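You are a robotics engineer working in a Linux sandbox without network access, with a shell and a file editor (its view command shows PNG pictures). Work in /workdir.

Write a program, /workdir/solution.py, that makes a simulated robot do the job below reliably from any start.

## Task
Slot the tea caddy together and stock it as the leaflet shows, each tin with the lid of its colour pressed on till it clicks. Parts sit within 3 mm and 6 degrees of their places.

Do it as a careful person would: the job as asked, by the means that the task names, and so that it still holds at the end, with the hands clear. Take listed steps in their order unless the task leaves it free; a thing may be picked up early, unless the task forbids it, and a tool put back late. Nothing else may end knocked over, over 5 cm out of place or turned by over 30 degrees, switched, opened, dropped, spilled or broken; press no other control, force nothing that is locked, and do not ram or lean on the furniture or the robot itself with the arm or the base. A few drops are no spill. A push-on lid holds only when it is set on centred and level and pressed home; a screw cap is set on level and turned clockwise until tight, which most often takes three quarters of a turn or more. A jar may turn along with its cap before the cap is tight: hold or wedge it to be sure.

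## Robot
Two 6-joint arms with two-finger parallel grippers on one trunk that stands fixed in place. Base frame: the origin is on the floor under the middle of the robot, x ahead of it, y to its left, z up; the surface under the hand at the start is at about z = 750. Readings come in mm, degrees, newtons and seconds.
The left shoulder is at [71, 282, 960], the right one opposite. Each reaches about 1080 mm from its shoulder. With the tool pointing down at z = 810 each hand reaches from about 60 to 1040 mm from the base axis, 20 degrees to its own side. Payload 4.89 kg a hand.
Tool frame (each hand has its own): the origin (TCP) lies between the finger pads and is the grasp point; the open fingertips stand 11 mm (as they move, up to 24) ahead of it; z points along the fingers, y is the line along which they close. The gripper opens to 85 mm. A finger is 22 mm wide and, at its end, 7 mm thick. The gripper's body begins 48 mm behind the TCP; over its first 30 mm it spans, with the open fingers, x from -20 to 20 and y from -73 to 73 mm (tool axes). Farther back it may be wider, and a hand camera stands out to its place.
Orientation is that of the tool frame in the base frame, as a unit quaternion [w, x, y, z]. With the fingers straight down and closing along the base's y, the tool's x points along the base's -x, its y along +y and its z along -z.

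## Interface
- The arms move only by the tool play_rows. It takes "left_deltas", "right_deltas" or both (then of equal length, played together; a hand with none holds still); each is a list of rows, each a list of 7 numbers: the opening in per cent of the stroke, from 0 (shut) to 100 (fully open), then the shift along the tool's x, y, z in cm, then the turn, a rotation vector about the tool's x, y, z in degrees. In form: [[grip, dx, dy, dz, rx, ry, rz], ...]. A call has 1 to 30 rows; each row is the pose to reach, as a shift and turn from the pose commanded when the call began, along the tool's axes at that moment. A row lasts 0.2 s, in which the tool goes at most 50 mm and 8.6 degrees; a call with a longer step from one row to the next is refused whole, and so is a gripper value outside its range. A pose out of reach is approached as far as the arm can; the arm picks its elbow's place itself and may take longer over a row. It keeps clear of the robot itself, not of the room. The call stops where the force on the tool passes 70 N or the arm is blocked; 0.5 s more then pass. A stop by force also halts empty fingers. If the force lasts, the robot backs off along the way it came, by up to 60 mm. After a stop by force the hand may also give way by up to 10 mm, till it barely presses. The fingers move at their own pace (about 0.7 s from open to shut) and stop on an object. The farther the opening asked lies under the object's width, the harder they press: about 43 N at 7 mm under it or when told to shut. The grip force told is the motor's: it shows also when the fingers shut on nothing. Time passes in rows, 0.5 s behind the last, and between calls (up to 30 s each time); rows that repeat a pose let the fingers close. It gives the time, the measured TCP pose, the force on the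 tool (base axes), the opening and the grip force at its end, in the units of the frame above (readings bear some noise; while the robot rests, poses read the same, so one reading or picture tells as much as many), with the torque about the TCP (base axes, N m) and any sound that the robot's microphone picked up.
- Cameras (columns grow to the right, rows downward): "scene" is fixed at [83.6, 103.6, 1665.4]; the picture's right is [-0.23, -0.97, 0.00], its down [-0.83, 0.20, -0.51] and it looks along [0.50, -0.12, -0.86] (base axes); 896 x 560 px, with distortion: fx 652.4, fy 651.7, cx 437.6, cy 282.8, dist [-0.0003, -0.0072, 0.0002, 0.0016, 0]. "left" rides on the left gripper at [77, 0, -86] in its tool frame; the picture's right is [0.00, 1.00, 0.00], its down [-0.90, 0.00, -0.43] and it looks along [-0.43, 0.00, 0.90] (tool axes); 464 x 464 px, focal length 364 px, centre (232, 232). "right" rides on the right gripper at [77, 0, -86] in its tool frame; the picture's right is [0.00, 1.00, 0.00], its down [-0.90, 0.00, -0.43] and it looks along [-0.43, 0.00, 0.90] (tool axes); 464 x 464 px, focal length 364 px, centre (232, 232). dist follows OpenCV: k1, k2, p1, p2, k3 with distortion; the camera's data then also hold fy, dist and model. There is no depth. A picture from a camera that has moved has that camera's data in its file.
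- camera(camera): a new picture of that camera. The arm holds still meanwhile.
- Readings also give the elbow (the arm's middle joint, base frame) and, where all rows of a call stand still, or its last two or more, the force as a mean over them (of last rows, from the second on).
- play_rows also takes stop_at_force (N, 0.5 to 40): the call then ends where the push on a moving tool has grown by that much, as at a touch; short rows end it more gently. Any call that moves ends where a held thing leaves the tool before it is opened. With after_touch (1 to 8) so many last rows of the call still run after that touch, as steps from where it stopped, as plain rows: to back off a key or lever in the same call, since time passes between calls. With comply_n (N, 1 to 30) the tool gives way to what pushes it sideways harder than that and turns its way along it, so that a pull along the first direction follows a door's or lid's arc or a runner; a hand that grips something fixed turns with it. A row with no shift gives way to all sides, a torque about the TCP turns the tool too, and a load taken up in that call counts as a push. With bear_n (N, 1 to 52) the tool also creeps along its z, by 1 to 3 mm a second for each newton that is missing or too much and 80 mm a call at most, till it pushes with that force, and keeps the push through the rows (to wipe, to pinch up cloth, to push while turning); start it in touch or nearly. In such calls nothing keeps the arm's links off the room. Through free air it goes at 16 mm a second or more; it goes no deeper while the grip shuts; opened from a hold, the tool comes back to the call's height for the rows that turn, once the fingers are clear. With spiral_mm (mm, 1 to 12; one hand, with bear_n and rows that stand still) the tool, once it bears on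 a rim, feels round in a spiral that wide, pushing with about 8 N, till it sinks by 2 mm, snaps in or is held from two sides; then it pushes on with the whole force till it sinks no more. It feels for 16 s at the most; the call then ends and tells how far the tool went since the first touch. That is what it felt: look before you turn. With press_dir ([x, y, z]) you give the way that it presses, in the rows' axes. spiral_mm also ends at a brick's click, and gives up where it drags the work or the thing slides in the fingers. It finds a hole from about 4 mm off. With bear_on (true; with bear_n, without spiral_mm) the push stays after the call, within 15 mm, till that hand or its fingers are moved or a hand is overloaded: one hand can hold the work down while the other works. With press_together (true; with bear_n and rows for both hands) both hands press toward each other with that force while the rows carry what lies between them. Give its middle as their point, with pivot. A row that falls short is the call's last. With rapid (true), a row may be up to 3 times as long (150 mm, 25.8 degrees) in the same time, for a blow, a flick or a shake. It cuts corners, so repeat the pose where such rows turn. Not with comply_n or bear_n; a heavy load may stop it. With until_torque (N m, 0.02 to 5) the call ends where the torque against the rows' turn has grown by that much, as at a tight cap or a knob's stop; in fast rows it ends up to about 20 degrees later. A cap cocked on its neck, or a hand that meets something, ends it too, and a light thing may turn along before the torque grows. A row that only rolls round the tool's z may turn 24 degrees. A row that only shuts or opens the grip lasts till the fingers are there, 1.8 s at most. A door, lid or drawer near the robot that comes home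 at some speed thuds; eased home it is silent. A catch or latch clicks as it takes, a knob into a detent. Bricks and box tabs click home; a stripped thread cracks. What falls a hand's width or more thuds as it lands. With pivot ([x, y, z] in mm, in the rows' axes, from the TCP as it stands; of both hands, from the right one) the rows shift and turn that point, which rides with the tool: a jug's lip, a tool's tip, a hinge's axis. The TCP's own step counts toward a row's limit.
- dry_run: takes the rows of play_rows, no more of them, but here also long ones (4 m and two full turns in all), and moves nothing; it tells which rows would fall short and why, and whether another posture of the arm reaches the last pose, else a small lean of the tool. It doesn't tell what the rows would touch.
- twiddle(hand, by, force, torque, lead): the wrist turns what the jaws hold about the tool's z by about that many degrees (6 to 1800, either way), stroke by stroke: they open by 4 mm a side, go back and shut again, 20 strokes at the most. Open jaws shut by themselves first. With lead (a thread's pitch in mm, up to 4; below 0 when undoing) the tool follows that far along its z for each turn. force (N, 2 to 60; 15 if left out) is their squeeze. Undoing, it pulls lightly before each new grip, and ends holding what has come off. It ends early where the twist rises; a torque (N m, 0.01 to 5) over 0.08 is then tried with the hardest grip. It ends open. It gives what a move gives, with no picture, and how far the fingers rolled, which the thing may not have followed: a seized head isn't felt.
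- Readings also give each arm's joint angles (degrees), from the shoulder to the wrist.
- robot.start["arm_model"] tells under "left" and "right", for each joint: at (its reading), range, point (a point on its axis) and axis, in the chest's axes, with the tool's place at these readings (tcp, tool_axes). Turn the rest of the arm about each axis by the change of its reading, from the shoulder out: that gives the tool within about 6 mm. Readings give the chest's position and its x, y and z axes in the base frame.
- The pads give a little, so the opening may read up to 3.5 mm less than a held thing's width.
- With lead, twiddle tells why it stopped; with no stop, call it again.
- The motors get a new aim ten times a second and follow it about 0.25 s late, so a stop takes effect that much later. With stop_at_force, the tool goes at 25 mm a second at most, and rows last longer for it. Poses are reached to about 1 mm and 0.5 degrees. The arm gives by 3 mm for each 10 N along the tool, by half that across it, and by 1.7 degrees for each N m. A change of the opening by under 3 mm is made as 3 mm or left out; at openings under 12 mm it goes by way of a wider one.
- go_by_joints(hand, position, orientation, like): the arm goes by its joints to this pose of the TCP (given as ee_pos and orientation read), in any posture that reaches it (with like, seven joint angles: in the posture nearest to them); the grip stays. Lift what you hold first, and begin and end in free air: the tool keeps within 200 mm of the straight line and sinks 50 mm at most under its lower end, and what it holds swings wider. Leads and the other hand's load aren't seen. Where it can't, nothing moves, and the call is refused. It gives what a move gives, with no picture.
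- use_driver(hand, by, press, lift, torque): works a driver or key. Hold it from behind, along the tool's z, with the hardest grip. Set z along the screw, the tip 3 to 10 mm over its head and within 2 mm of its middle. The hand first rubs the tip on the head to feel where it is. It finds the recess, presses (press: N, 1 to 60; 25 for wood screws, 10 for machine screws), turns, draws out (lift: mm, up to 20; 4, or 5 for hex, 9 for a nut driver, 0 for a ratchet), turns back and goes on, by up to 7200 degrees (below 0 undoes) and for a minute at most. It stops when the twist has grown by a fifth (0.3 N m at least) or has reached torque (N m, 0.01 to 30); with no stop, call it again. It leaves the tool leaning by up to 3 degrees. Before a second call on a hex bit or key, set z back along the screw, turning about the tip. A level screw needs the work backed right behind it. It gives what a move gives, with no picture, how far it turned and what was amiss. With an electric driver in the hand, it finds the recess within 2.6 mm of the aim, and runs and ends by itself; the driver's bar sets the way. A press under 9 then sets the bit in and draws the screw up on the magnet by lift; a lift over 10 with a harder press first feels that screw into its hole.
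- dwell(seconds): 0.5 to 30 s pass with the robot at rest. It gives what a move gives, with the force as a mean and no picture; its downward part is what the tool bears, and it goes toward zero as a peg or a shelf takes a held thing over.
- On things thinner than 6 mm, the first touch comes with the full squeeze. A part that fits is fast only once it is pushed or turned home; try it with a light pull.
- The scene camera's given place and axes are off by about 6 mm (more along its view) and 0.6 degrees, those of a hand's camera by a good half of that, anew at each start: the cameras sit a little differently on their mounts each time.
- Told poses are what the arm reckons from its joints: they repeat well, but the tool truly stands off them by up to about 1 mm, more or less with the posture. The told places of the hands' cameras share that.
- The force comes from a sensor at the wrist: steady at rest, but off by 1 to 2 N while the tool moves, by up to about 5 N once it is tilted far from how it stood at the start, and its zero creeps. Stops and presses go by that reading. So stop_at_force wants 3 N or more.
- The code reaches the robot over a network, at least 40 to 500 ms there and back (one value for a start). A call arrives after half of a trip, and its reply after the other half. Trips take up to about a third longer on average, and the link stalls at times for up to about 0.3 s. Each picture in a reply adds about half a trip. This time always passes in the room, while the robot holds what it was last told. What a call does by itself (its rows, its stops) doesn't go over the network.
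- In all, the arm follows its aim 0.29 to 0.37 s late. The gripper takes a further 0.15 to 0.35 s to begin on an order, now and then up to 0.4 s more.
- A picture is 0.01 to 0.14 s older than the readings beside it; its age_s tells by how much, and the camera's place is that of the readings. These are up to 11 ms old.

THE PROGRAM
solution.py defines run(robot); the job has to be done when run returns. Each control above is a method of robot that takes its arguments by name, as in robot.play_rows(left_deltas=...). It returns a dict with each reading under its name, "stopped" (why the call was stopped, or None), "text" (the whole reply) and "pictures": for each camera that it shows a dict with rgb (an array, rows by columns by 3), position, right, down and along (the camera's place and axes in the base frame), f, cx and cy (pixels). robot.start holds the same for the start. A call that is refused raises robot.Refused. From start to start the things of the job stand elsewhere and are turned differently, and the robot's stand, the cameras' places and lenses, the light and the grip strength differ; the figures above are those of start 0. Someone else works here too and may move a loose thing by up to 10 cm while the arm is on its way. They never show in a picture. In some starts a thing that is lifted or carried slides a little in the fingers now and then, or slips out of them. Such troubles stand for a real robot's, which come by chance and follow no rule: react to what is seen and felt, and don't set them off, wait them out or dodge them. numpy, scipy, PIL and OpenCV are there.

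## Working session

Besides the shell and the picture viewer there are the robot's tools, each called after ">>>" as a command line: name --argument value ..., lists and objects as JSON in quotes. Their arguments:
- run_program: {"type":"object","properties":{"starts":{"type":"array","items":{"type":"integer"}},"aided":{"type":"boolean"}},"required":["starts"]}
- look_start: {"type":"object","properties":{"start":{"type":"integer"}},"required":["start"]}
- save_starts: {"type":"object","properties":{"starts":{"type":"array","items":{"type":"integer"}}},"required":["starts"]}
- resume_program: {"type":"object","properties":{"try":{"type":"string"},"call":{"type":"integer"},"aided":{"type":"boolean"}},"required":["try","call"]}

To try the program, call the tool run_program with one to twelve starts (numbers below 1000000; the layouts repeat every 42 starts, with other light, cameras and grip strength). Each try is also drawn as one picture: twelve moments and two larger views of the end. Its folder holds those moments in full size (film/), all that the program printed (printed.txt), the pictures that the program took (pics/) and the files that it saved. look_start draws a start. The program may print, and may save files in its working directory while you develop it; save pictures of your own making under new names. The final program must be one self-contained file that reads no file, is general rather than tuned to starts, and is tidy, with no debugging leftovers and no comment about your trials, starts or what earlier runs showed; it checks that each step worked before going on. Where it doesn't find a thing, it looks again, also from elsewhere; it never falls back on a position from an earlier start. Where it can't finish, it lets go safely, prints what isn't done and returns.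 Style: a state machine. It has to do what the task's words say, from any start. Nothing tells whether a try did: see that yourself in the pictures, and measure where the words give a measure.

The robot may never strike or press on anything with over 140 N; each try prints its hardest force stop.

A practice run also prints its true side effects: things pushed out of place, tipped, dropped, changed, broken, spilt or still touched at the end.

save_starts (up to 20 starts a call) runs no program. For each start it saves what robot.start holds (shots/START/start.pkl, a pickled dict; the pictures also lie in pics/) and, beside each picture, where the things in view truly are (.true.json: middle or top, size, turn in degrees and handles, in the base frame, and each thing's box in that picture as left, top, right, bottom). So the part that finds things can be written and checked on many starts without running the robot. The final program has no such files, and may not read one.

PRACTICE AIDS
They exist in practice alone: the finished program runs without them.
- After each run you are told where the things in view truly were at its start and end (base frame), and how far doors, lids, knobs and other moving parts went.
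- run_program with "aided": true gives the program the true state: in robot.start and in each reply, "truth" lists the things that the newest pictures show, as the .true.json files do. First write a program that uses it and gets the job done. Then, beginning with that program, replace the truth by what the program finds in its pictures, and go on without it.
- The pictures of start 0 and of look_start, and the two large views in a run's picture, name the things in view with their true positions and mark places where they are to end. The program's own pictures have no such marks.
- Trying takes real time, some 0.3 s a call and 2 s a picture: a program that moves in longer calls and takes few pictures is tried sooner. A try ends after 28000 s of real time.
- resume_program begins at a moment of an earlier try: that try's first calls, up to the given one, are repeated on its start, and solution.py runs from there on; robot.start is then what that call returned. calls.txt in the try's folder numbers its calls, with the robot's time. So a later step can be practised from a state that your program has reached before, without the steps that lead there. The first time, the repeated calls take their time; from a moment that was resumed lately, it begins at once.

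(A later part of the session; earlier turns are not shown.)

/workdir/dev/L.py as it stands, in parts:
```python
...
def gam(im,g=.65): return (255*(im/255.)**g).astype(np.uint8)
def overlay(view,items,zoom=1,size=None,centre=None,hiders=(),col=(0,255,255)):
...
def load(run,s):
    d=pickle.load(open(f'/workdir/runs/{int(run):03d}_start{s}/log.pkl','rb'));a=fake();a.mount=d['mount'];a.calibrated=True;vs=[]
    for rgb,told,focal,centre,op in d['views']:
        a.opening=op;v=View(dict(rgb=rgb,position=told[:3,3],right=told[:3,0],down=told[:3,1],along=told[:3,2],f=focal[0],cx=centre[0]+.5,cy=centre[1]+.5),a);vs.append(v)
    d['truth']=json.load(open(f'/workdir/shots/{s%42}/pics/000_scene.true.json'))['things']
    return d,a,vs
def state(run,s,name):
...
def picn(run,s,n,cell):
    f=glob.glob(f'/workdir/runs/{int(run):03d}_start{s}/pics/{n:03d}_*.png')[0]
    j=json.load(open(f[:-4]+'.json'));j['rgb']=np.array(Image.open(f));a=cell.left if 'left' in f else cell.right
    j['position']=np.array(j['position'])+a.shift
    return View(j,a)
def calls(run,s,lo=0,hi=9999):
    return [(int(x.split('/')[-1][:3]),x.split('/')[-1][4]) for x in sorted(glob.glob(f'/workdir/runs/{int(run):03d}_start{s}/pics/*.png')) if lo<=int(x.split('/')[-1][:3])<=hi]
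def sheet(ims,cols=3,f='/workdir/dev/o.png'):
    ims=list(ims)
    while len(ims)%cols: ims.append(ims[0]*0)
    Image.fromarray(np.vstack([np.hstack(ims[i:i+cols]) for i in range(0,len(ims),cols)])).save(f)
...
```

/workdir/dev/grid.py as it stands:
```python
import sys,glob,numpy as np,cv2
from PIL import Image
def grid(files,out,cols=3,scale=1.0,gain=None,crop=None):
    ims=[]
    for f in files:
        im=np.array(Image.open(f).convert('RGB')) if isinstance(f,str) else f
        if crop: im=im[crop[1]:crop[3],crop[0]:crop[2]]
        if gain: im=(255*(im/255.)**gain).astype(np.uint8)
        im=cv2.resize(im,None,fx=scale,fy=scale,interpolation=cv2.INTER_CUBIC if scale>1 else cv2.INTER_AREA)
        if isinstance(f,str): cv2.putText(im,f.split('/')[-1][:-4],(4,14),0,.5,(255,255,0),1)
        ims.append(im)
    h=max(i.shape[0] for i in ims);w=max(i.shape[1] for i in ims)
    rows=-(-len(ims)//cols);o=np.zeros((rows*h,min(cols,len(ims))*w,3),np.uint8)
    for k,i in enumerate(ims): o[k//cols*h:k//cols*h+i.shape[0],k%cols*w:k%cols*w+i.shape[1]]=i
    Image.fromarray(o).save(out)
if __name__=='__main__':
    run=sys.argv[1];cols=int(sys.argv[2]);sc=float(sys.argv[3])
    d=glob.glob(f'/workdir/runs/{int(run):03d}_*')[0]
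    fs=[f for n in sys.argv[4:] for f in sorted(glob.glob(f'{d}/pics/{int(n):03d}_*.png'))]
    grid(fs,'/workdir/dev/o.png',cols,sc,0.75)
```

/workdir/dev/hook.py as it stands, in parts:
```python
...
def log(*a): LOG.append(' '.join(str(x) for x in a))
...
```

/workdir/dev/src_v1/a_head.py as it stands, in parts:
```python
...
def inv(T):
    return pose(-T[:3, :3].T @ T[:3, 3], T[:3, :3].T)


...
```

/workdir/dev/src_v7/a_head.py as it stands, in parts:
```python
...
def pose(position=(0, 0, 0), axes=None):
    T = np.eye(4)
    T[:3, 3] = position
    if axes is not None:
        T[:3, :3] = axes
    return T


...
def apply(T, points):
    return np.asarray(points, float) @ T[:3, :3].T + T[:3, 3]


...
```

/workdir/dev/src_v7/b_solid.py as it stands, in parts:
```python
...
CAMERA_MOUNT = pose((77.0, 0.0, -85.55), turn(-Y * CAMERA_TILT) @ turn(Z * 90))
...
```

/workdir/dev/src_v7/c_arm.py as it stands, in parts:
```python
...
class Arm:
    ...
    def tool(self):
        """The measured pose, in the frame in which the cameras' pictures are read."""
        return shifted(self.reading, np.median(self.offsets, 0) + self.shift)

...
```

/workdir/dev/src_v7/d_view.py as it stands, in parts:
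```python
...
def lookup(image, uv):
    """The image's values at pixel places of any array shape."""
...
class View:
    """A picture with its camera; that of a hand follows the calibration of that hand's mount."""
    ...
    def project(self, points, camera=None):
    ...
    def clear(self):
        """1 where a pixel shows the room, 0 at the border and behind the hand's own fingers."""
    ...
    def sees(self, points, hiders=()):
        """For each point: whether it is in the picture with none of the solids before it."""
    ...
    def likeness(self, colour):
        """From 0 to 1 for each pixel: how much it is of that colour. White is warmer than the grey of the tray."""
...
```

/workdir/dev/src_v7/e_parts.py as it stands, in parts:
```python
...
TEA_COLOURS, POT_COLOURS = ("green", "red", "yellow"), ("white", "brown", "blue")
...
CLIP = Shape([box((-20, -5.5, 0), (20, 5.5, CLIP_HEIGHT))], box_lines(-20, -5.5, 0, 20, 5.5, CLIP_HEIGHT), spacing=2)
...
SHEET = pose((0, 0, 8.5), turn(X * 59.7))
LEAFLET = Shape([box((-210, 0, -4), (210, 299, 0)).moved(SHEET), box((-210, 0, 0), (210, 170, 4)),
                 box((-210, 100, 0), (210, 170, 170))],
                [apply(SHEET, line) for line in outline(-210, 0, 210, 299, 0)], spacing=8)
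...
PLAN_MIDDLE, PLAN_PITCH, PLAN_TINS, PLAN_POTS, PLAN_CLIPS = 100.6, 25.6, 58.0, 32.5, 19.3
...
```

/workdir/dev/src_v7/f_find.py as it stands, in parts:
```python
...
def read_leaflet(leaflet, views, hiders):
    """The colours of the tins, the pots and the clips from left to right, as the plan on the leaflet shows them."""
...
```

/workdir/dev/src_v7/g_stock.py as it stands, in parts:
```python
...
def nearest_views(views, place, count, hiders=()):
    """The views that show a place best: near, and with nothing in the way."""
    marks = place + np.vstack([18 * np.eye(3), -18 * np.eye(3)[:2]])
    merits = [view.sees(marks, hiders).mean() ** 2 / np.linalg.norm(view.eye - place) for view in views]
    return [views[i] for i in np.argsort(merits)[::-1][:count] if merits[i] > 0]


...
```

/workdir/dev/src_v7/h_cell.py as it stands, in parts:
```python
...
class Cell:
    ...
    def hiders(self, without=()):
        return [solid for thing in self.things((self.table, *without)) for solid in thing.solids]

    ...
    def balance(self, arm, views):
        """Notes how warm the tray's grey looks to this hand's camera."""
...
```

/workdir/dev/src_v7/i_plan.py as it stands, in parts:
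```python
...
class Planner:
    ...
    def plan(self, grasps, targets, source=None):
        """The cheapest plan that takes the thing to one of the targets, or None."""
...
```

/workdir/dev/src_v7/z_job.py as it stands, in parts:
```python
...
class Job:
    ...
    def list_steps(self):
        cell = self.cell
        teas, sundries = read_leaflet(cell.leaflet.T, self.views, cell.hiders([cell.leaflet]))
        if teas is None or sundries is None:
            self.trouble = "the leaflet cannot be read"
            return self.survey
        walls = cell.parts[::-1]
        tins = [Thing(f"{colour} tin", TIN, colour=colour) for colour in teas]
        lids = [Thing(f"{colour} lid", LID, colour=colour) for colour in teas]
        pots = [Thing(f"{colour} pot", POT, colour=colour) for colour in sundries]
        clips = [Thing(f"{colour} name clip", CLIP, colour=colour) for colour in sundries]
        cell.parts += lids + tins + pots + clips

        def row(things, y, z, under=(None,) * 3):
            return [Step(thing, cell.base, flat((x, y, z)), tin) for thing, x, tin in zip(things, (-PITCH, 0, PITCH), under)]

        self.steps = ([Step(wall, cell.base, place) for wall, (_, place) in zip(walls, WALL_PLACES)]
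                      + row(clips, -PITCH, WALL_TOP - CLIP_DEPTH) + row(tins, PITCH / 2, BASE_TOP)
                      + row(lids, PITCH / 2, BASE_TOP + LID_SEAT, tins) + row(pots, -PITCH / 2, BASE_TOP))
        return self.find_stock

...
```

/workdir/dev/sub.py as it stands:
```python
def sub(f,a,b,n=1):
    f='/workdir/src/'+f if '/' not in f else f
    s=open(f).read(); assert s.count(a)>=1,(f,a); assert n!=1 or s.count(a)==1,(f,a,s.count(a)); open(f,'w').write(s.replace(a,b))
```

```bash
cd /workdir; grep -n "" runs/032_start85/log.txt | sed -n '/sight brown name clip/,+42p' | head -64 | cut -c1-160; tail -12 runs/032_start85/log.txt | cut -c1-160; cd dev; cat > t68.py <<'E'
from L import *
j=state(32,93,sorted(glob.glob('/workdir/runs/032_start93/state_*find_stock*'))[0]);c=j.cell
print([s.thing.name for s in j.steps[7:]])
vs=nearest_views(j.views,apply(c.leaflet.T@SHEET,(100,50,0)),2)
sheet([cv2.resize(gam(v.rgb),None,fx=1.4,fy=1.4,interpolation=cv2.INTER_CUBIC) for v in vs],2)
E
python t68.py
```

```text
121:sight brown name clip call 214 pic 61 t 488 
122:   fit brown name clip 1 0.95 [0.2, 0.3]
123:   slot None
124:   slot 0.004
125:   plan left final 10.3 lean 28 open 22.0
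126:   fit_level 1 0.88 [0.4, 0.7]
127:   fit brown name clip 2 0.88 [0.1, 0.1]
128:   fit_held [9.2, 1.8, 6.2]
129:replan brown name clip call 225 pic 64 t 523 
130:   fit_held [13.9, -9.5, 5.1]
131:replan brown name clip call 227 pic 65 t 525 
132:put_back brown name clip call 227 pic 65 t 525 
133:   fit_held NONE
134:   feel 7 True 19.0 [0.1, -0.8, 1.0]
135:   fit_held NONE
136:   feel 7 True 19.0 [0.2, -0.6, 1.1]
137:put_back brown name clip call 237 pic 67 t 544 
138:   fit_held NONE
139:   feel 7 True 18.7 [-0.2, -0.5, 1.2]
140:   fit_held NONE
141:   feel 7 True 18.8 [0.4, -1.5, 0.9]
142:put_back brown name clip call 247 pic 69 t 561 
143:   fit_held NONE
144:   feel 7 True 18.9 [0.5, -2.0, 2.1]
145:   fit_held NONE
146:   feel 7 True 18.8 [0.4, -1.6, 1.0]
147:put_back brown name clip call 257 pic 71 t 577 
148:   fit_held NONE
149:   feel 7 True 18.7 [-0.3, -1.5, 1.2]
150:   fit_held NONE
151:   feel 7 True 18.8 [0.2, -0.6, 1.1]
152:put_back brown name clip call 267 pic 73 t 594 
153:   fit_held NONE
154:   feel 7 True 19.0 [0.4, -1.0, 0.7]
155:   fit_held NONE
156:   feel 7 True 19.0 [0.5, -0.9, 1.4]
157:put_back brown name clip call 277 pic 75 t 610 
158:   fit_held NONE
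159:   feel 7 True 19.0 [0.6, -1.0, 1.0]
160:   fit_held NONE
161:   feel 7 True 19.0 [0.1, -1.3, 1.1]
162:put_back brown name clip call 287 pic 77 t 627 
163:   fit_held NONE
replan brown name clip call 2545 pic 521 t 4320 
recover brown name clip call 2545 pic 521 t 4320 the left arm finds no free way
   feel 25 False 218.1 [1.4, -3.1, 0.8]
replan brown name clip call 2547 pic 521 t 4323 
recover brown name clip call 2547 pic 521 t 4323 the left arm finds no free way
   feel 25 False 222.9 [1.1, -3.1, 0.6]
put_back brown name clip call 2549 pic 521 t 4326 
recover brown name clip call 2549 pic 521 t 4326 the left arm finds no free way
   feel 25 False 228.5 [1.5, -2.9, 0.7]
replan brown name clip call 2551 pic 521 t 4329 
finish brown name clip call 2551 pic 521 t 4329 
   feel 6 True 37.8 [2.0, -3.1, 2.2]
['white name clip', 'blue name clip', 'brown name clip', 'yellow tin', 'green tin', 'red tin', 'yellow lid', 'green lid', 'red lid', 'white pot', 'blue pot', 'brown pot']
```

View /workdir/dev/o.png

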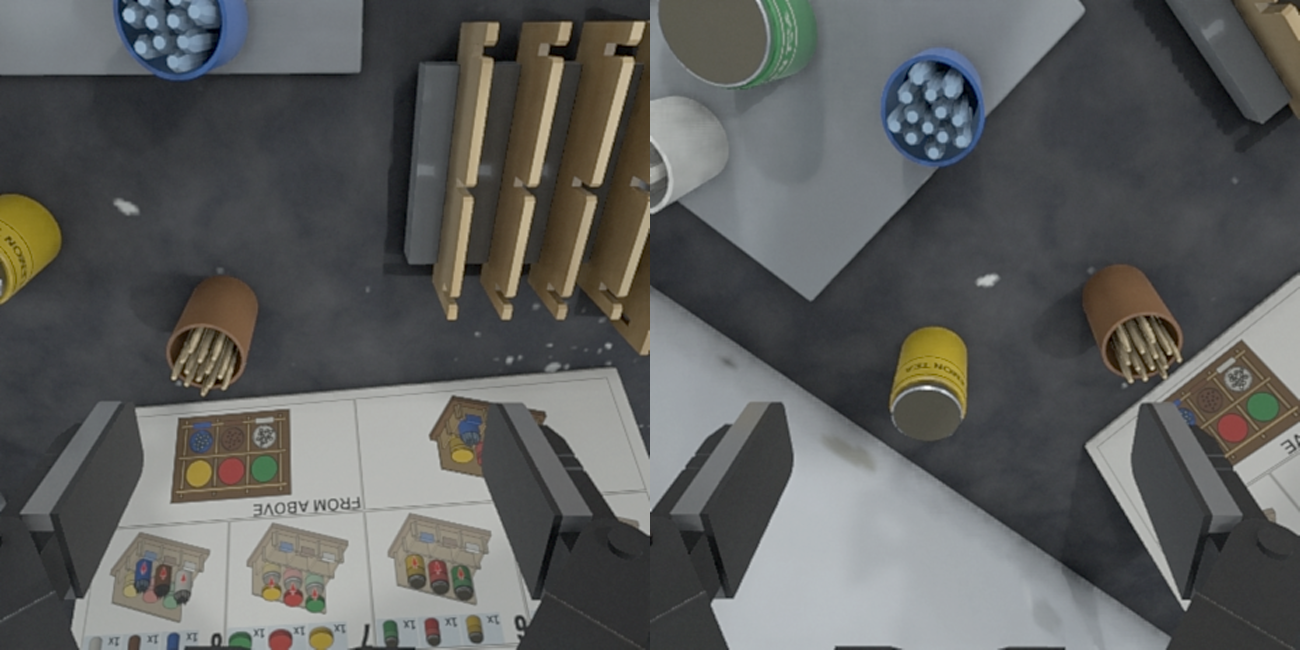

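```bash
cd /workdir; cat src/f_find.py; cd dev; cat > t68.py <<'E'
from L import *
j=state(32,93,sorted(glob.glob('/workdir/runs/032_start93/state_*find_stock*'))[0]);c=j.cell
print(inv(c.table.T)@c.leaflet.T)
vs=nearest_views(j.views,apply(c.leaflet.T@SHEET,(0,100,0)),6)
sheet([overlay(v,[(LEAFLET,c.leaflet.T)]) for v in vs],3)
E
python t68.py
```

```text
# ---------------------------------------------------------------- finding the fixtures

def plan_view(view, image, frame, size, step):
    """An image of this view, redrawn on the xy plane of frame, from its origin on."""
    x, y = np.meshgrid(np.arange(0, size[0], step), np.arange(0, size[1], step))
    return lookup(image, view.project(apply(frame, np.stack([x, y, 0 * x], -1))))


def base_candidates(view, count=4):
    """Poses at which this view shows a patch of the base's colour, size and stripes."""
    step, corner = 4.0, np.array([0.0, -800.0, TABLE_Z + BASE_TOP])
    board = plan_view(view, view.likeness("board") * view.clear, pose(corner), (1100, 1600), step)
    value = plan_view(view, np.log(view.hsv[..., 2]), pose(corner), (1100, 1600), step)
    stripes = np.clip(3 * (ndimage.grey_closing(value, 5) - value), 0, 1) * ndimage.minimum_filter(ndimage.grey_closing(board, 5), 5)
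    x, y = np.meshgrid(*[np.arange(-44, 45) * step] * 2)
    yaws, scores = np.arange(0, 180, 4.0), []
    for yaw in yaws:
        u, v, _ = np.moveaxis(np.abs(np.stack([x, y, 0 * x], -1) @ turn(Z * yaw)), -1, 0)
        inside, near = (u < 123) & (v < 90), (u < 145) & (v < 112)
        groove = (np.abs(u % PITCH - PITCH / 2) < 5) & (u < 110) & (v < 78)
        patch = inside / inside.sum() - 0.7 * (near & ~inside) / (near & ~inside).sum()
        lines = groove / groove.sum() - inside / inside.sum()
        scores.append(cv2.filter2D(board, -1, patch.astype(np.float32), borderType=cv2.BORDER_CONSTANT)
                      + cv2.filter2D(stripes, -1, lines.astype(np.float32), borderType=cv2.BORDER_CONSTANT))
    scores, found = np.array(scores), []
    for _ in range(count):
        k, row, column = np.unravel_index(scores.argmax(), scores.shape)
        if scores[k, row, column] < 0.3:
            break
        found.append(flat(corner + (column * step, row * step, -BASE_TOP), yaws[k]))
        scores[:, max(row - 12, 0):row + 13, max(column - 12, 0):column + 13] = 0
    return found


def locate_base(view):
    """The base's pose as this view shows it, its back turned away from the robot; None if it is not there."""
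    best, found = 0.45, None
    for T in base_candidates(view):
        T = sweep(GROOVED_BASE, T, [view], x=(12, 3), y=(15, 3), rz=(6, 1.5))
        T, support = refine(GROOVED_BASE, T, [view], ON_TABLE)
        support *= min(1.0, len(GROOVED_BASE.edges(T, view)[0]) / len(GROOVED_BASE.points) + 0.2)
        if support > best:
            best, found = support, T if T[:2, 1] @ T[:2, 3] > 0 else T @ flat((0, 0, 0), 180)
    return found


def locate_table(base, views):
    """The frame of the table's front left corner; None if the views do not bear it out."""
    grid = base @ pose_grid(np.eye(4), x=(48, 4), y=(48, 4), rz=(12, 1.5)) @ inv(BASE_ON_TABLE)
    T = grid[edge_scores(TABLE, grid, views, BASE.at(base), 5.0).argmax()]
    T, support = refine(TABLE, T, views, (15, 15, 2, 0, 0, 2), BASE.at(base), (6, 4, 2))
    return flat((*T[:2, 3], TABLE_Z), heading(T[:3, 0])) if support > 0.25 else None


def locate_fixture(shape, T, views, hiders, span):
    """The pose of something that stands level within span of T, and the share of its edges borne out."""
    views = sorted(views, key=lambda view: -len(shape.edges(T, view, hiders)[0]))[:4]
    T = sweep(shape, T, views, hiders, x=(span, 5), y=(span, 5), rz=(12, 1.5))
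    return refine(shape, T, views, ON_TABLE, hiders, (5, 3, 2, 1.5))


def read_leaflet(leaflet, views, hiders):
    """The colours of the tins, the pots and the clips from left to right, as the plan on the leaflet shows them."""
    def row(height, half_size, colours):
        x, y = np.meshgrid(np.linspace(-1, 1, 5) * half_size[0], np.linspace(-1, 1, 5) * half_size[1])
        shares = np.zeros((3, 3))
        for column, view in itertools.product(range(3), views):
            points = apply(leaflet @ SHEET, np.stack([x + PLAN_MIDDLE + (column - 1) * PLAN_PITCH, y + height, 0 * x], -1))
            points = points.reshape(-1, 3)
            if not any(solid.hides(view.eye, points, 2.0).any() for solid in hiders):
                shares[column] += [lookup(view.likeness(c) * view.clear, view.project(points)).mean() for c in colours]
        orders = sorted(itertools.permutations(range(3)), key=lambda order: -shares[range(3), order].sum())
        lead = shares[range(3), orders[0]].sum() - shares[range(3), orders[1]].sum()
        return [colours[i] for i in orders[0]] if lead > 0.25 else None

    return row(PLAN_TINS, (5, 5), TEA_COLOURS), row(PLAN_POTS, (8, 5), POT_COLOURS)
[[  0.99  -0.1    0.   331.47]
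 [  0.1    0.99   0.   565.3 ]
 [  0.     0.     1.     0.  ]
 [  0.     0.     0.     1.  ]]
```

View /workdir/dev/o.png

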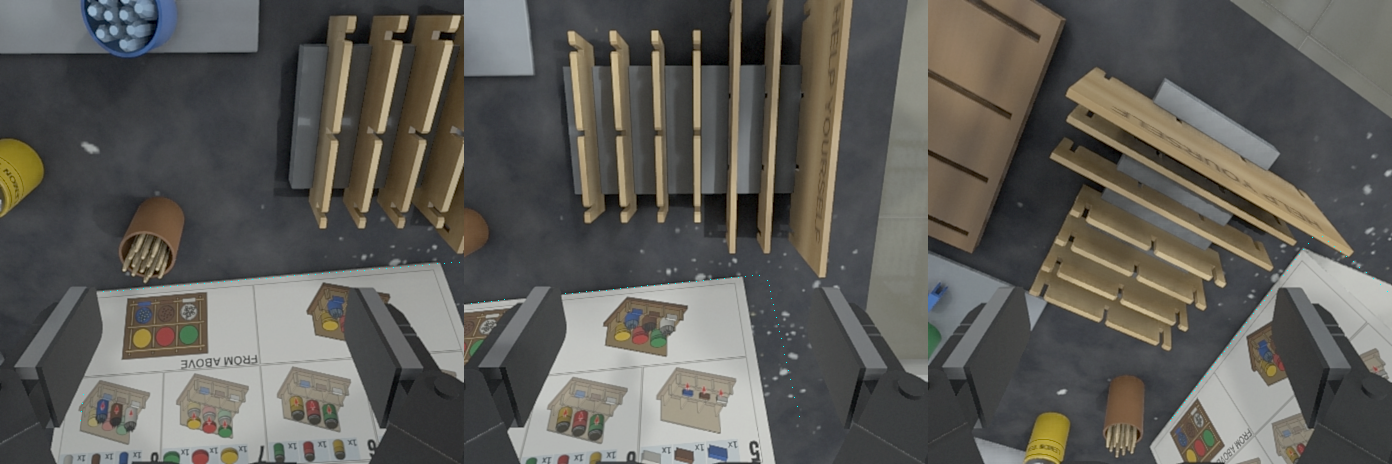

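```bash
cd /workdir; sed -n '/^def project_edges/,$p' src/d_view.py; sed -n '/def likeness/,/def gradients/p' src/d_view.py | head -50
```

```text
def project_edges(view, poses, points, ways):
    """Pixel places and normals of edge points, for one pose or a stack of them."""
    axes = np.swapaxes(poses[..., :3, :3], -1, -2)
    placed = points @ axes + poses[..., None, :3, 3]
    uv = view.project(placed)
    along = unit(view.project(placed + ways @ axes) - uv)
    return uv, np.stack([-along[..., 1], along[..., 0]], -1)


def edge_scores(shape, poses, views, hiders=(), tolerance=0.0, most=160):
    """For each of some nearby poses, from 0 to 1: how well edges within the tolerance bear the shape out."""
    poses = np.asarray(poses)
    total, count = np.zeros(len(poses)), 0
    middle = poses[np.linalg.norm(poses[:, :3, 3] - poses[:, :3, 3].mean(0), axis=1).argmin()]
    for view in views:
        points, ways = shape.edges(middle, view, hiders)
        every = len(points) // most + 1
        if len(points):
            pixels = tolerance * view.focal[0] / np.linalg.norm(apply(middle, points.mean(0)) - view.eye)
            blur = 1.1 if pixels < 2.5 else 2.0 if pixels < 5 else 3.5
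            for i in range(0, len(poses), 2000):
                uv, normal = project_edges(view, poses[i:i + 2000], points[::every], ways[::every])
                total[i:i + 2000] += every * view.edginess(uv, normal, blur).sum(1)
            count += len(points)
    return total / max(count, 20)


def pose_grid(T, **spans):
    """Poses round T; each of x, y, z, rx, ry, rz that is given as (half range, step) is varied."""
    names = ("x", "y", "z", "rx", "ry", "rz")
    values = [np.arange(-round(spans[n][0] / spans[n][1]), round(spans[n][0] / spans[n][1]) + 1) * spans[n][1]
              if n in spans else [0.0] for n in names]
    steps = np.stack(np.meshgrid(*values), -1).reshape(-1, 6)
    grid = np.tile(np.eye(4), (len(steps), 1, 1))
    grid[:, :3, :3], grid[:, :3, 3] = turn(steps[:, 3:]), steps[:, :3]
    return T @ grid


def sweep(shape, T, views, hiders=(), about=None, **spans):
    """The pose of a grid round T, along its own axes or those of about, at which the edges fit best."""
    about = T if about is None else about
    grid = pose_grid(about, **spans) @ inv(about) @ T
    tolerance = max(step for name, (_, step) in spans.items() if len(name) == 1)
    return grid[edge_scores(shape, grid, views, hiders, tolerance).argmax()]


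def refine(shape, start, views, slack, hiders=(), reaches=(3.0, 2.0, 1.5), arm=None, about=None):
    """Fits the pose to the edges; slack is how far it may stray along and about its own axes or those of about.

    With arm, that hand's camera mount is fitted along. Returns the pose and the share of edge points borne out."""
    about = start if about is None else about
    slack = np.r_[np.maximum(slack, 1e-3), [4.0] * 3 + [0.5] * 3 if arm else []]
    step = np.r_[np.zeros(6), arm.mount if arm else []]
    support = 0.0
    for reach in reaches:
        T, matches, count = stepped(start, step, about), [], 0
        for view in views:
            points, ways = shape.edges(T, view, hiders)
            count += len(points)
            if len(points):
                uv, normal = project_edges(view, T, points, ways)
                offset, weight = view.snap(uv, normal, reach)
                matches.append((view, points, uv + normal * offset[:, None], normal, weight))
        if count < 8:
            return T, 0.0

        def misses(step):
            T = stepped(start, step, about)
            return np.concatenate([((view.project(apply(T, points), nudged(view.told, step[6:]) if arm else None) - found)
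                                    * normal).sum(1) for view, points, found, normal, _ in matches])

        weights = np.concatenate([match[4] for match in matches])
        miss = misses(step)
        slopes = np.stack([(misses(step + 0.01 * e) - miss) / 0.01 for e in np.eye(len(step))], 1)
        change = np.zeros(len(step))
        for k in range(6):
            w = weights / (1 + ((miss + slopes @ change) / (reach / min(1 + k, 3.5))) ** 2)
            change = -np.linalg.solve((slopes.T * w) @ slopes + np.diag(slack ** -2.0), (slopes.T * w) @ miss + step / slack ** 2)
        step = step + change
        support = ((np.abs(miss + slopes @ change) < 0.9) & (weights > 0.15)).sum() / max(count, 20)
        if arm:
            arm.mount = step[6:]
    return stepped(start, step, about), support

    def likeness(self, colour):
        """From 0 to 1 for each pixel: how much it is of that colour. White is warmer than the grey of the tray."""
        hue, saturation, value = cv2.split(self.hsv)
        if colour == "white":
            level = float(np.percentile(value[self.clear > 0], 25))
            warm = np.maximum(ramp(self.warmth - self.arm.grey, 0.007, 0.018), ramp(value, 0.95, 0.99))
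            return warm * ramp(saturation, 0.24, 0.14) * ramp(value, min(1.5 * level, 0.24), min(3.6 * level, 0.6))
        middle, spread, strength = HUES[colour]
        return (ramp(np.abs(wrap(hue - middle)), 1.6 * spread, spread) * ramp(saturation, 0.55 * strength, strength)
                * ramp(value * saturation, 0.02, 0.04))

    def snap(self, uv, normal, reach):
        """The offset along the normal to the best edge within reach, and whether there is one."""
        steps = np.arange(-reach - 0.75, reach + 0.76, 0.25)
        along = np.stack([normal[:, 1], -normal[:, 0]], -1)
        line = uv[:, None] + normal[:, None] * steps[:, None]
        profile = sum(lookup(self.smooth, line + k * along[:, None]) for k in (-1.2, 0, 1.2)) / 3
        slope = np.linalg.norm(profile[:, 4:] - profile[:, :-4], axis=2)
        places = steps[3:-3]
        before, peak, after = slope[:, :-2], slope[:, 1:-1], slope[:, 2:]
        merit = np.where((peak >= before) & (peak >= after), peak / (1 + (places / reach) ** 2), 0)
        rows, best = np.arange(len(uv)), merit.argmax(1)
        before, peak, after = before[rows, best], peak[rows, best], after[rows, best]
        offset = places[best] + 0.125 * np.clip((after - before) / (2 * peak - before - after + 1e-6), -1, 1)
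        weight = self.edginess(uv + normal * offset[:, None], normal) * (merit[rows, best] > 0)
        return offset, weight


# ---------------------------------------------------------------- fitting shapes to pictures

class Shape:
    """The solids of a thing and the edges that it shows: straight lines, rims (radius, z) and round sides."""

    def __init__(self, solids, lines=(), rims=(), sides=(), spacing=4.0, detail=None):
        self.solids, self.lines, self.sides, self.spacing = solids, lines, sides, spacing
        self.detail = solids if detail is None else detail
        points, ways = [], []
        for a, b in lines:
            a, way = np.array(a, float), np.subtract(b, a)
            count = max(3, int(np.linalg.norm(way) / spacing))
            points.append(a + way * (np.arange(count)[:, None] + 1) / (count + 1))
            ways.append(np.tile(unit(way), (count, 1)))
        for radius, z in rims:
            angles = np.linspace(0, 2 * np.pi, int(2 * np.pi * radius / spacing), endpoint=False)
            ring = np.stack([np.cos(angles), np.sin(angles), 0 * angles], -1)
            points.append(radius * ring + z * Z)
            ways.append(np.cross(Z, ring))
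        self.points, self.ways = np.vstack(points), np.vstack(ways)
```

```bash
cd /workdir; for r in 021 022 023 025 026 032; do for d in runs/${r}_start*; do ls $d/state_*find_stock* 2>/dev/null | head -1; done; done > /tmp/first_states.txt; wc -l /tmp/first_states.txt; du -sh runs; df -h . | tail -1
```

```text
32 /tmp/first_states.txt
9.6G	runs
/dev/vda        252G   12G   70G  14% /
```

```bash
cd /workdir/dev; python - <<'E'
from sub import sub
s=open('/workdir/src/f_find.py').read()
i=s.index('def read_leaflet')
s=s[:i]+'''def read_leaflet(leaflet, views, hiders):
    """Finds the plan on the leaflet by its row of lids.

    Returns the leaflet's pose and, from left to right, the colours of the tins and of the pots; None where they are not clear."""
    shifts = np.arange(-60, 61, 2.0)

    def row(height, half_width, colours):
        """For each shift and each order of the colours: how much each of the three places shows its colour."""
        shift, column, x, y = np.meshgrid(shifts, (-1, 0, 1), np.linspace(-1, 1, 5), np.linspace(-5, 5, 5), indexing="ij")
        points = apply(leaflet @ SHEET, np.stack([PLAN_MIDDLE + shift + column * PLAN_PITCH + x * half_width, height + y, 0 * x], -1))
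        votes, counts = 0, 0.5
        for view in views:
            seen, uv = view.sees(points.reshape(-1, 3), hiders).reshape(x.shape), view.project(points)
            votes = votes + np.stack([(lookup(view.likeness(colour), uv) * seen).mean((2, 3)) for colour in colours], -1)
            counts = counts + seen.mean((2, 3))[..., None]
        return np.stack([(votes / counts)[:, range(3), order] for order in orders], 1)

    def best(shares, colours, least):
        ranking = np.argsort(-shares.sum(1))
        lead = shares[ranking[0]].sum() - shares[ranking[1]].sum()
        log.append((round(shares[ranking[0]].min(), 2), round(lead, 2)))
        return [colours[i] for i in orders[ranking[0]]] if lead > 0.15 and shares[ranking[0]].min() > least else None

    orders = list(itertools.permutations(range(3)))
    tins, pots = row(PLAN_TINS, 8, TEA_COLOURS), row(PLAN_POTS, 8, POT_COLOURS)
    at = tins.prod(2).max(1).argmax()
    return leaflet @ pose(shifts[at] * X), best(tins[at], TEA_COLOURS, 0.3), best(pots[at], POT_COLOURS, 0.03)
'''
open('/workdir/src/f_find.py','w').write(s)
E
cat > t69.py <<'E'
from L import *
import L
for f in open('/tmp/first_states.txt').read().split():
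    try: j=state(0,0,'/workdir/'+f)
    except Exception as e: print(f,'x');continue
    c=j.cell;L.log=[]
    if c.left.grey is None: c.balance(c.left,j.views)
    t=time.time();T,a,b=read_leaflet(c.leaflet.T,j.views,c.hiders([c.leaflet]))
    print(f.split('/')[1],round((inv(c.leaflet.T)@T)[0,3]),a==list(TEA_COLOURS),b==list(POT_COLOURS),np.array(L.log).ravel(),round(time.time()-t,1))
E
python t69.py; sed -n '/def sees/,/def cover/p' ../src/d_view.py
```

```text
022_start20 -60 False False [0. 0. 0. 0.] 0.2
023_start9 -60 False False [0. 0. 0. 0.] 0.2
025_start10 0 True True [0.79 1.62 0.28 0.59] 0.9
025_start11 0 True True [0.74 1.49 0.2  0.51] 0.9
025_start14 0 True True [0.75 1.5  0.31 0.64] 0.9
025_start16 0 True True [0.74 1.57 0.24 0.52] 0.9
025_start17 0 True True [0.79 1.6  0.25 0.53] 1.0
025_start4 0 True True [0.75 1.51 0.19 0.5 ] 0.9
025_start6 0 True True [0.79 1.63 0.26 0.58] 0.9
025_start8 0 True True [0.66 1.32 0.27 0.61] 0.9
026_start18 0 True True [0.76 1.53 0.28 0.56] 0.9
026_start21 0 True True [0.77 1.58 0.3  0.66] 0.9
026_start23 -2 True True [0.72 1.52 0.23 0.55] 0.9
026_start24 0 True True [0.78 1.6  0.29 0.6 ] 0.9
026_start25 0 True True [0.78 1.56 0.26 0.57] 0.9
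026_start27 0 True True [0.7  1.48 0.29 0.62] 0.9
026_start28 0 True True [0.8  1.6  0.27 0.6 ] 0.7
026_start30 0 True True [0.7  1.48 0.3  0.71] 0.7
026_start31 0 True True [0.67 1.42 0.29 0.71] 0.7
026_start50 0 True True [0.71 1.42 0.27 0.55] 0.7
032_start84 0 True True [0.65 1.44 0.27 0.61] 0.7
032_start85 0 True True [0.7  1.48 0.24 0.6 ] 0.7
032_start86 -2 True True [0.64 1.37 0.23 0.63] 0.7
032_start87 0 True True [0.77 1.59 0.28 0.59] 0.7
032_start88 0 True True [0.76 1.52 0.24 0.53] 0.7
032_start89 0 True True [0.76 1.56 0.17 0.46] 0.8
032_start90 0 True True [0.79 1.62 0.29 0.72] 0.9
032_start91 0 True True [0.75 1.57 0.27 0.6 ] 0.7
032_start92 0 True True [0.76 1.56 0.29 0.62] 0.7
032_start93 26 True True [0.65 1.41 0.25 0.5 ] 0.6
032_start94 0 True True [0.76 1.6  0.32 0.67] 0.8
032_start95 0 True True [0.78 1.56 0.24 0.55] 0.8
    def sees(self, points, hiders=()):
        """For each point: whether it is in the picture with none of the solids before it."""
        seen, hiders = lookup(self.clear, self.project(points)) > 0.99, [*hiders, *self.held]
        if seen.any() and hiders:
            points = points + 2 * unit(self.eye - points)
            middle = points[seen].mean(0)
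            sight = self.eye + np.linspace(0, 1, 40)[:, None] * (middle - self.eye)
            reach = np.linalg.norm(points[seen] - middle, axis=1).max() + 12
            for solid in hiders:
                if solid.distance(sight).min() < reach:
                    seen &= ~solid.hides(self.eye, points, 0.7)
        return seen

    @property
    def warmth(self):
        """For each pixel: how far its red exceeds its blue, as a share of its brightness."""
        red, green, blue = cv2.split(cv2.GaussianBlur(self.rgb.astype(np.float32), (0, 0), 1.3))
        return (red - blue) / (red + green + blue + 6)

    @property
    @functools.lru_cache(maxsize=8)
    def smooth(self):
        return cv2.GaussianBlur(self.rgb.astype(np.float32), (0, 0), 0.7)

    @functools.lru_cache(maxsize=18)
    def gradients(self, blur):
        """Per pixel the sums over the colours of gx*gx, gx*gy and gy*gy, in units of the picture's grain."""
        image = cv2.GaussianBlur(self.rgb.astype(np.float32), (0, 0), blur) * np.float32(blur / 8.8)
        gx, gy = cv2.Sobel(image, -1, 1, 0), cv2.Sobel(image, -1, 0, 1)
        tensor = cv2.merge([cv2.transform(product, np.ones((1, 3))) for product in (gx * gx, gx * gy, gy * gy)])
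        return tensor / np.float32(max(np.percentile(tensor[::3, ::3, 0] + tensor[::3, ::3, 2], 40), 0.3))

    def edginess(self, uv, normal, blur=1.1):
        """From 0 to 1: how clearly an edge with this normal passes through each pixel place."""
        xx, xy, yy = np.moveaxis(lookup(self.gradients(blur), uv), -1, 0)
        across = xx * normal[..., 0] ** 2 + 2 * xy * normal[..., 0] * normal[..., 1] + yy * normal[..., 1] ** 2
        strength = np.maximum(np.sqrt(np.maximum(across, 0)) - np.sqrt(np.maximum(xx + yy - across, 0)) - 0.7, 0)
        return strength / (strength + 4.0)

    @property
    @functools.lru_cache(maxsize=20)
    def hsv(self):
        """Hue, saturation and value, with the camera's colour cast taken out."""
        image = cv2.GaussianBlur(self.rgb.astype(np.float32), (0, 0), 0.9) + 2
        pixels = image[::4, ::4].reshape(-1, 3)
        tint = pixels / pixels.mean(1, keepdims=True)
        grey = tint[(np.ptp(tint, axis=1) < 0.3) & (pixels.mean(1) > 20)]
        cast = np.median(grey, 0) / (0.975, 0.995, 1.03) if len(grey) > 300 else np.ones(3)
        return cv2.cvtColor((image / np.clip(cast, 0.92, 1.08) / 255).astype(np.float32), cv2.COLOR_RGB2HSV)

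    @functools.lru_cache(maxsize=20)
    def likeness(self, colour):
        """From 0 to 1 for each pixel: how much it is of that colour. White is warmer than the grey of the tray."""
        hue, saturation, value = cv2.split(self.hsv)
        if colour == "white":
            level = float(np.percentile(value[self.clear > 0], 25))
            warm = np.maximum(ramp(self.warmth - self.arm.grey, 0.007, 0.018), ramp(value, 0.95, 0.99))
            return warm * ramp(saturation, 0.24, 0.14) * ramp(value, min(1.5 * level, 0.24), min(3.6 * level, 0.6))
        middle, spread, strength = HUES[colour]
        return (ramp(np.abs(wrap(hue - middle)), 1.6 * spread, spread) * ramp(saturation, 0.55 * strength, strength)
                * ramp(value * saturation, 0.02, 0.04))

    def snap(self, uv, normal, reach):
        """The offset along the normal to the best edge within reach, and whether there is one."""
        steps = np.arange(-reach - 0.75, reach + 0.76, 0.25)
        along = np.stack([normal[:, 1], -normal[:, 0]], -1)
        line = uv[:, None] + normal[:, None] * steps[:, None]
        profile = sum(lookup(self.smooth, line + k * along[:, None]) for k in (-1.2, 0, 1.2)) / 3
        slope = np.linalg.norm(profile[:, 4:] - profile[:, :-4], axis=2)
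        places = steps[3:-3]
        before, peak, after = slope[:, :-2], slope[:, 1:-1], slope[:, 2:]
        merit = np.where((peak >= before) & (peak >= after), peak / (1 + (places / reach) ** 2), 0)
        rows, best = np.arange(len(uv)), merit.argmax(1)
        before, peak, after = before[rows, best], peak[rows, best], after[rows, best]
        offset = places[best] + 0.125 * np.clip((after - before) / (2 * peak - before - after + 1e-6), -1, 1)
        weight = self.edginess(uv + normal * offset[:, None], normal) * (merit[rows, best] > 0)
        return offset, weight


# ---------------------------------------------------------------- fitting shapes to pictures

class Shape:
    """The solids of a thing and the edges that it shows: straight lines, rims (radius, z) and round sides."""

    def __init__(self, solids, lines=(), rims=(), sides=(), spacing=4.0, detail=None):
        self.solids, self.lines, self.sides, self.spacing = solids, lines, sides, spacing
        self.detail = solids if detail is None else detail
        points, ways = [], []
        for a, b in lines:
            a, way = np.array(a, float), np.subtract(b, a)
            count = max(3, int(np.linalg.norm(way) / spacing))
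            points.append(a + way * (np.arange(count)[:, None] + 1) / (count + 1))
            ways.append(np.tile(unit(way), (count, 1)))
        for radius, z in rims:
            angles = np.linspace(0, 2 * np.pi, int(2 * np.pi * radius / spacing), endpoint=False)
            ring = np.stack([np.cos(angles), np.sin(angles), 0 * angles], -1)
            points.append(radius * ring + z * Z)
            ways.append(np.cross(Z, ring))
        self.points, self.ways = np.vstack(points), np.vstack(ways)

    def skin(self):
        return np.vstack([solid.skin(7.0) for solid in self.solids])

    def at(self, T):
        return [solid.moved(T) for solid in self.solids]

    def edges(self, T, view, hiders=()):
        """Points and directions, in the shape's frame, of the edges that this view can show."""
        eye = apply(inv(T), view.eye)
        points, ways = [self.points], [self.ways]
        for (radius, low, high), sign in itertools.product(self.sides, (1, -1)):
            if np.hypot(*eye[:2]) > radius + 5:
                angle = np.arctan2(eye[1], eye[0]) + sign * np.arccos(radius / np.hypot(*eye[:2]))
                heights = np.linspace(low, high, max(2, int((high - low) / self.spacing)) + 2)[1:-1, None]
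                points.append(radius * np.array([np.cos(angle), np.sin(angle), 0]) + heights * Z)
                ways.append(np.tile(Z, (len(heights), 1)))
        points, ways = np.vstack(points), np.vstack(ways)
        placed = apply(T, points)
        seen = np.linalg.norm(view.project(placed + ways @ T[:3, :3].T) - view.project(placed), axis=1) > 0.15
        for solid in self.detail:
            seen &= ~solid.hides(eye, points, -0.25)
        seen[seen] = view.sees(placed[seen], hiders)
        return points[seen], ways[seen]


def project_edges(view, poses, points, ways):
    """Pixel places and normals of edge points, for one pose or a stack of them."""
    axes = np.swapaxes(poses[..., :3, :3], -1, -2)
    placed = points @ axes + poses[..., None, :3, 3]
    uv = view.project(placed)
    along = unit(view.project(placed + ways @ axes) - uv)
    return uv, np.stack([-along[..., 1], along[..., 0]], -1)


def edge_scores(shape, poses, views, hiders=(), tolerance=0.0, most=160):
    """For each of some nearby poses, from 0 to 1: how well edges within the tolerance bear the shape out."""
    poses = np.asarray(poses)
    total, count = np.zeros(len(poses)), 0
    middle = poses[np.linalg.norm(poses[:, :3, 3] - poses[:, :3, 3].mean(0), axis=1).argmin()]
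    for view in views:
        points, ways = shape.edges(middle, view, hiders)
        every = len(points) // most + 1
        if len(points):
            pixels = tolerance * view.focal[0] / np.linalg.norm(apply(middle, points.mean(0)) - view.eye)
            blur = 1.1 if pixels < 2.5 else 2.0 if pixels < 5 else 3.5
            for i in range(0, len(poses), 2000):
                uv, normal = project_edges(view, poses[i:i + 2000], points[::every], ways[::every])
                total[i:i + 2000] += every * view.edginess(uv, normal, blur).sum(1)
            count += len(points)
    return total / max(count, 20)


def pose_grid(T, **spans):
    """Poses round T; each of x, y, z, rx, ry, rz that is given as (half range, step) is varied."""
    names = ("x", "y", "z", "rx", "ry", "rz")
    values = [np.arange(-round(spans[n][0] / spans[n][1]), round(spans[n][0] / spans[n][1]) + 1) * spans[n][1]
              if n in spans else [0.0] for n in names]
    steps = np.stack(np.meshgrid(*values), -1).reshape(-1, 6)
    grid = np.tile(np.eye(4), (len(steps), 1, 1))
    grid[:, :3, :3], grid[:, :3, 3] = turn(steps[:, 3:]), steps[:, :3]
    return T @ grid


def sweep(shape, T, views, hiders=(), about=None, **spans):
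    """The pose of a grid round T, along its own axes or those of about, at which the edges fit best."""
    about = T if about is None else about
    grid = pose_grid(about, **spans) @ inv(about) @ T
    tolerance = max(step for name, (_, step) in spans.items() if len(name) == 1)
    return grid[edge_scores(shape, grid, views, hiders, tolerance).argmax()]


def refine(shape, start, views, slack, hiders=(), reaches=(3.0, 2.0, 1.5), arm=None, about=None):
    """Fits the pose to the edges; slack is how far it may stray along and about its own axes or those of about.

    With arm, that hand's camera mount is fitted along. Returns the pose and the share of edge points borne out."""
    about = start if about is None else about
    slack = np.r_[np.maximum(slack, 1e-3), [4.0] * 3 + [0.5] * 3 if arm else []]
    step = np.r_[np.zeros(6), arm.mount if arm else []]
    support = 0.0
    for reach in reaches:
        T, matches, count = stepped(start, step, about), [], 0
        for view in views:
            points, ways = shape.edges(T, view, hiders)
            count += len(points)
            if len(points):
                uv, normal = project_edges(view, T, points, ways)
                offset, weight = view.snap(uv, normal, reach)
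                matches.append((view, points, uv + normal * offset[:, None], normal, weight))
        if count < 8:
            return T, 0.0

        def misses(step):
            T = stepped(start, step, about)
            return np.concatenate([((view.project(apply(T, points), nudged(view.told, step[6:]) if arm else None) - found)
                                    * normal).sum(1) for view, points, found, normal, _ in matches])

        weights = np.concatenate([match[4] for match in matches])
        miss = misses(step)
        slopes = np.stack([(misses(step + 0.01 * e) - miss) / 0.01 for e in np.eye(len(step))], 1)
        change = np.zeros(len(step))
        for k in range(6):
            w = weights / (1 + ((miss + slopes @ change) / (reach / min(1 + k, 3.5))) ** 2)
            change = -np.linalg.solve((slopes.T * w) @ slopes + np.diag(slack ** -2.0), (slopes.T * w) @ miss + step / slack ** 2)
        step = step + change
        support = ((np.abs(miss + slopes @ change) < 0.9) & (weights > 0.15)).sum() / max(count, 20)
        if arm:
            arm.mount = step[6:]
    return stepped(start, step, about), support
```

```bash
cd /workdir/dev; python - <<'E'
from sub import sub
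sub('f_find.py','''        log.append((round(shares[ranking[0]].min(), 2), round(lead, 2)))
''','')
sub('f_find.py','POT_COLOURS, 0.03)','POT_COLOURS, 0.06)')
sub('z_job.py','''        teas, sundries = read_leaflet(''','''        cell.leaflet.T, teas, sundries = read_leaflet(''')
E
ls ../runs/032_start85 | grep "state_2[12]"; cat > t70.py <<'E'
from L import *
j=state(32,85,'223_carry');c=j.cell;p=j.thing
print(calls(32,85,214,240)); print(inv(p.in_hand), j.plan.grasp.tool)
ims=[]
for n,_ in calls(32,85,217,232):
    v=picn(32,85,n,c);v.held=[];T=v.told@inv(CAMERA_MOUNT)@p.in_hand
    ims.append(overlay(v,[(CLIP,T if n>222 else j.origin)],2.5,420))
sheet(ims,4)
E
python t70.py; grep -A8 "^#22[1-5] " ../runs/032_start85/trace.txt | grep -i "^#\|left_open\|left_force\|stop"
```

```text
state_2102_carry.pkl
state_2107_carry.pkl
state_2112_carry.pkl
state_2117_carry.pkl
state_2122_carry.pkl
state_2127_carry.pkl
state_212_check.pkl
state_2132_carry.pkl
state_2137_carry.pkl
state_2142_carry.pkl
state_2147_carry.pkl
state_214_sight.pkl
state_2152_carry.pkl
state_2157_carry.pkl
state_2162_carry.pkl
state_2167_carry.pkl
state_216_choose.pkl
state_2172_carry.pkl
state_2177_carry.pkl
state_2182_carry.pkl
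state_2187_carry.pkl
state_2192_carry.pkl
state_2197_carry.pkl
state_2202_carry.pkl
state_2207_carry.pkl
state_2212_carry.pkl
state_2217_carry.pkl
state_2222_carry.pkl
state_2227_carry.pkl
state_2232_carry.pkl
state_2237_carry.pkl
state_223_carry.pkl
state_2242_carry.pkl
state_2247_carry.pkl
state_2252_carry.pkl
state_2257_carry.pkl
state_225_carry.pkl
state_2262_carry.pkl
state_2267_carry.pkl
state_2272_carry.pkl
state_2277_carry.pkl
state_227_carry.pkl
state_2282_carry.pkl
state_2287_carry.pkl
state_2292_carry.pkl
state_2297_carry.pkl
[(214, '_'), (214, '_'), (214, 'l'), (215, '_'), (215, '_'), (216, '_'), (216, '_'), (216, 'l'), (217, '_'), (217, '_'), (218, '_'), (218, '_'), (219, '_'), (219, '_'), (219, 'l'), (220, '_'), (220, '_'), (221, '_'), (221, '_'), (222, '_'), (222, '_'), (223, '_'), (223, '_'), (224, '_'), (224, '_'), (224, 'l'), (225, '_'), (225, '_'), (226, '_'), (226, '_'), (227, '_'), (227, '_'), (228, '_'), (228, '_'), (229, '_'), (229, '_'), (230, '_'), (230, '_'), (231, '_'), (231, '_'), (232, '_'), (232, '_'), (233, '_'), (233, '_'), (233, 'l'), (234, '_'), (234, '_'), (235, '_'), (235, '_'), (235, 'l'), (236, '_'), (236, '_'), (237, '_'), (237, '_'), (237, 'l'), (238, '_'), (238, '_'), (239, '_'), (239, '_'), (240, '_'), (240, '_')]
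[[-0.88  0.   -0.47 11.57]
 [ 0.    1.   -0.    0.  ]
 [ 0.47  0.   -0.88 31.93]
 [ 0.    0.    0.    1.  ]] [[-0.88  0.   -0.47 11.57]
 [ 0.    1.    0.    0.  ]
 [ 0.47  0.   -0.88 31.93]
 [ 0.    0.    0.    1.  ]]
#221 play_rows [('stop_at_force', 8)]
left_force: [0.5, -1.2, 0.3]
left_opening: 22.0
#222 play_rows []
left_force: [0.5, -1.2, 0.6]
left_opening: 11.2
#223 play_rows []
left_force: [0.4, -1.7, -0.1]
left_opening: 11.2
#224 play_rows []
left_force: [1.0, -1.1, 0.3]
left_opening: 11.2Traceback (most recent call last):
  File "/workdir/dev/t70.py", line 6, in <module>
    v=picn(32,85,n,c);v.held=[];T=v.told@inv(CAMERA_MOUNT)@p.in_hand
  File "/workdir/dev/L.py", line 79, in picn
    f=glob.glob(f'/workdir/runs/{int(run):03d}_start{s}/pics/{n:03d}_*.png')[0]
      ~~~~~~~~~~~~~~~~~~~~~~~~~~~~~~~~~~~~~~~~~~~~~~~~~~~~~~~~~~~~~~~~~~~~~~^^^
IndexError: list index out of range
```

```bash
cd /workdir/dev; cat > t70.py <<'E'
from L import *
j=state(32,85,'223_carry');c=j.cell;p=j.thing
fs=sorted(int(x.split('/')[-1].split('_')[0]) for x in glob.glob('/workdir/runs/032_start85/pics/*.png'));ns=[n for n in fs if 217<=n<=235];print(ns)
ims=[]
for n in ns:
    v=picn(32,85,n,c);v.held=[];T=v.told@inv(CAMERA_MOUNT)@p.in_hand
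    ims.append(overlay(v,[(CLIP,T if n>222 else j.origin)],2.5,420))
sheet(ims,3)
E
python t70.py; rm ../runs/032_start85/state_[0-9][0-9][0-9][0-9]_* ../runs/032_start85/state_[3-9][0-9][0-9]_*
```

```text
[219, 224, 233, 235]
```

View /workdir/dev/o.png

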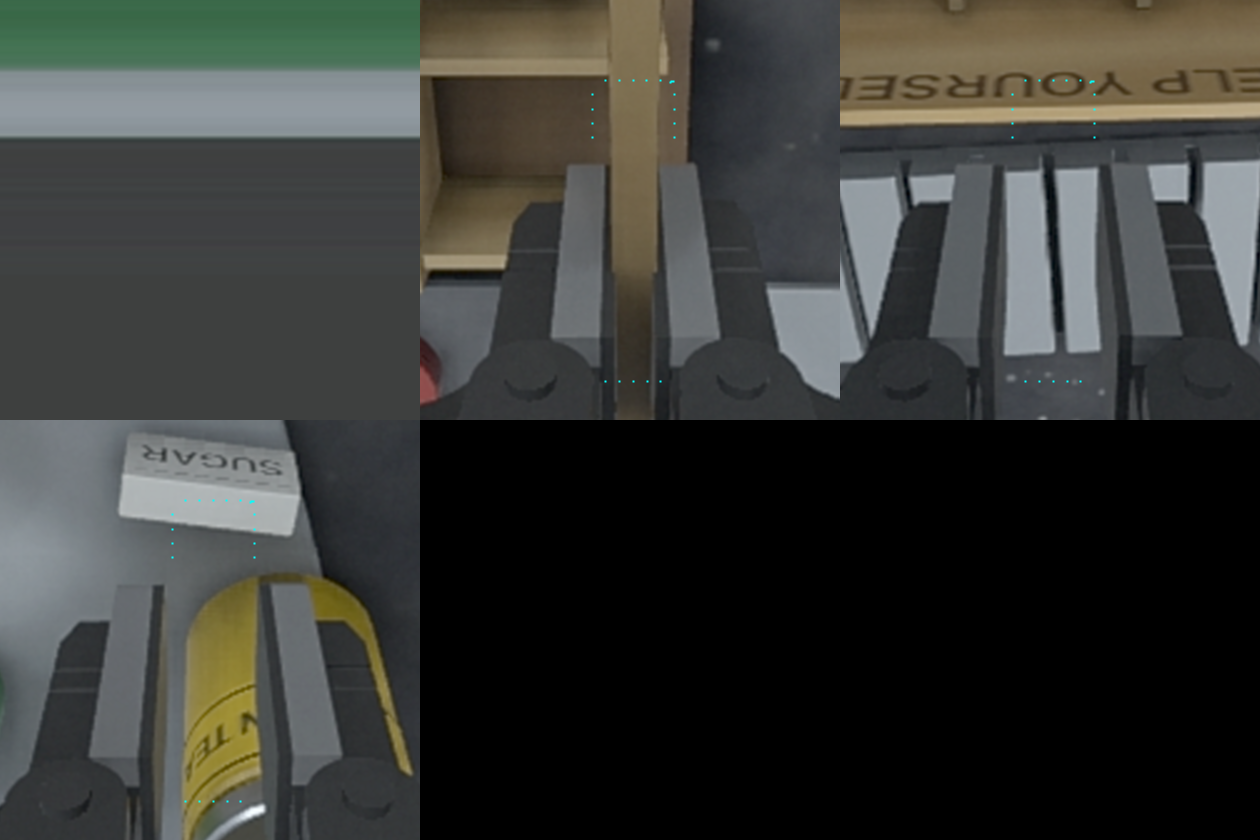

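```bash
cd /workdir/dev; cat >> L.py <<'E'
def nth(run,s,n,cell):
    f=sorted((x for x in glob.glob(f'/workdir/runs/{int(run):03d}_start{s}/pics/*.png') if not x.split('/')[-1].startswith('000')),key=lambda x:int(x.split('/')[-1].split('_')[0]))[n-1]
    j=json.load(open(f[:-4]+'.json'));j['rgb']=np.array(Image.open(f));a=cell.left if 'left' in f else cell.right
    j['position']=np.array(j['position'])+a.shift
    v=View(j,a);v.held=[];v.tool=v.told@inv(CAMERA_MOUNT);return v
E
cat > t70.py <<'E'
from L import *
j=state(32,85,'223_carry');c=j.cell;p=j.thing
ims=[]
for n in (63,64,66):
    v=nth(32,85,n,c);T=v.tool@p.in_hand
    ims.append(overlay(v,[(CLIP,T if n>63 else j.origin)],2.5,450))
sheet(ims,3)
E
python t70.py
```

```text
(no output)
```

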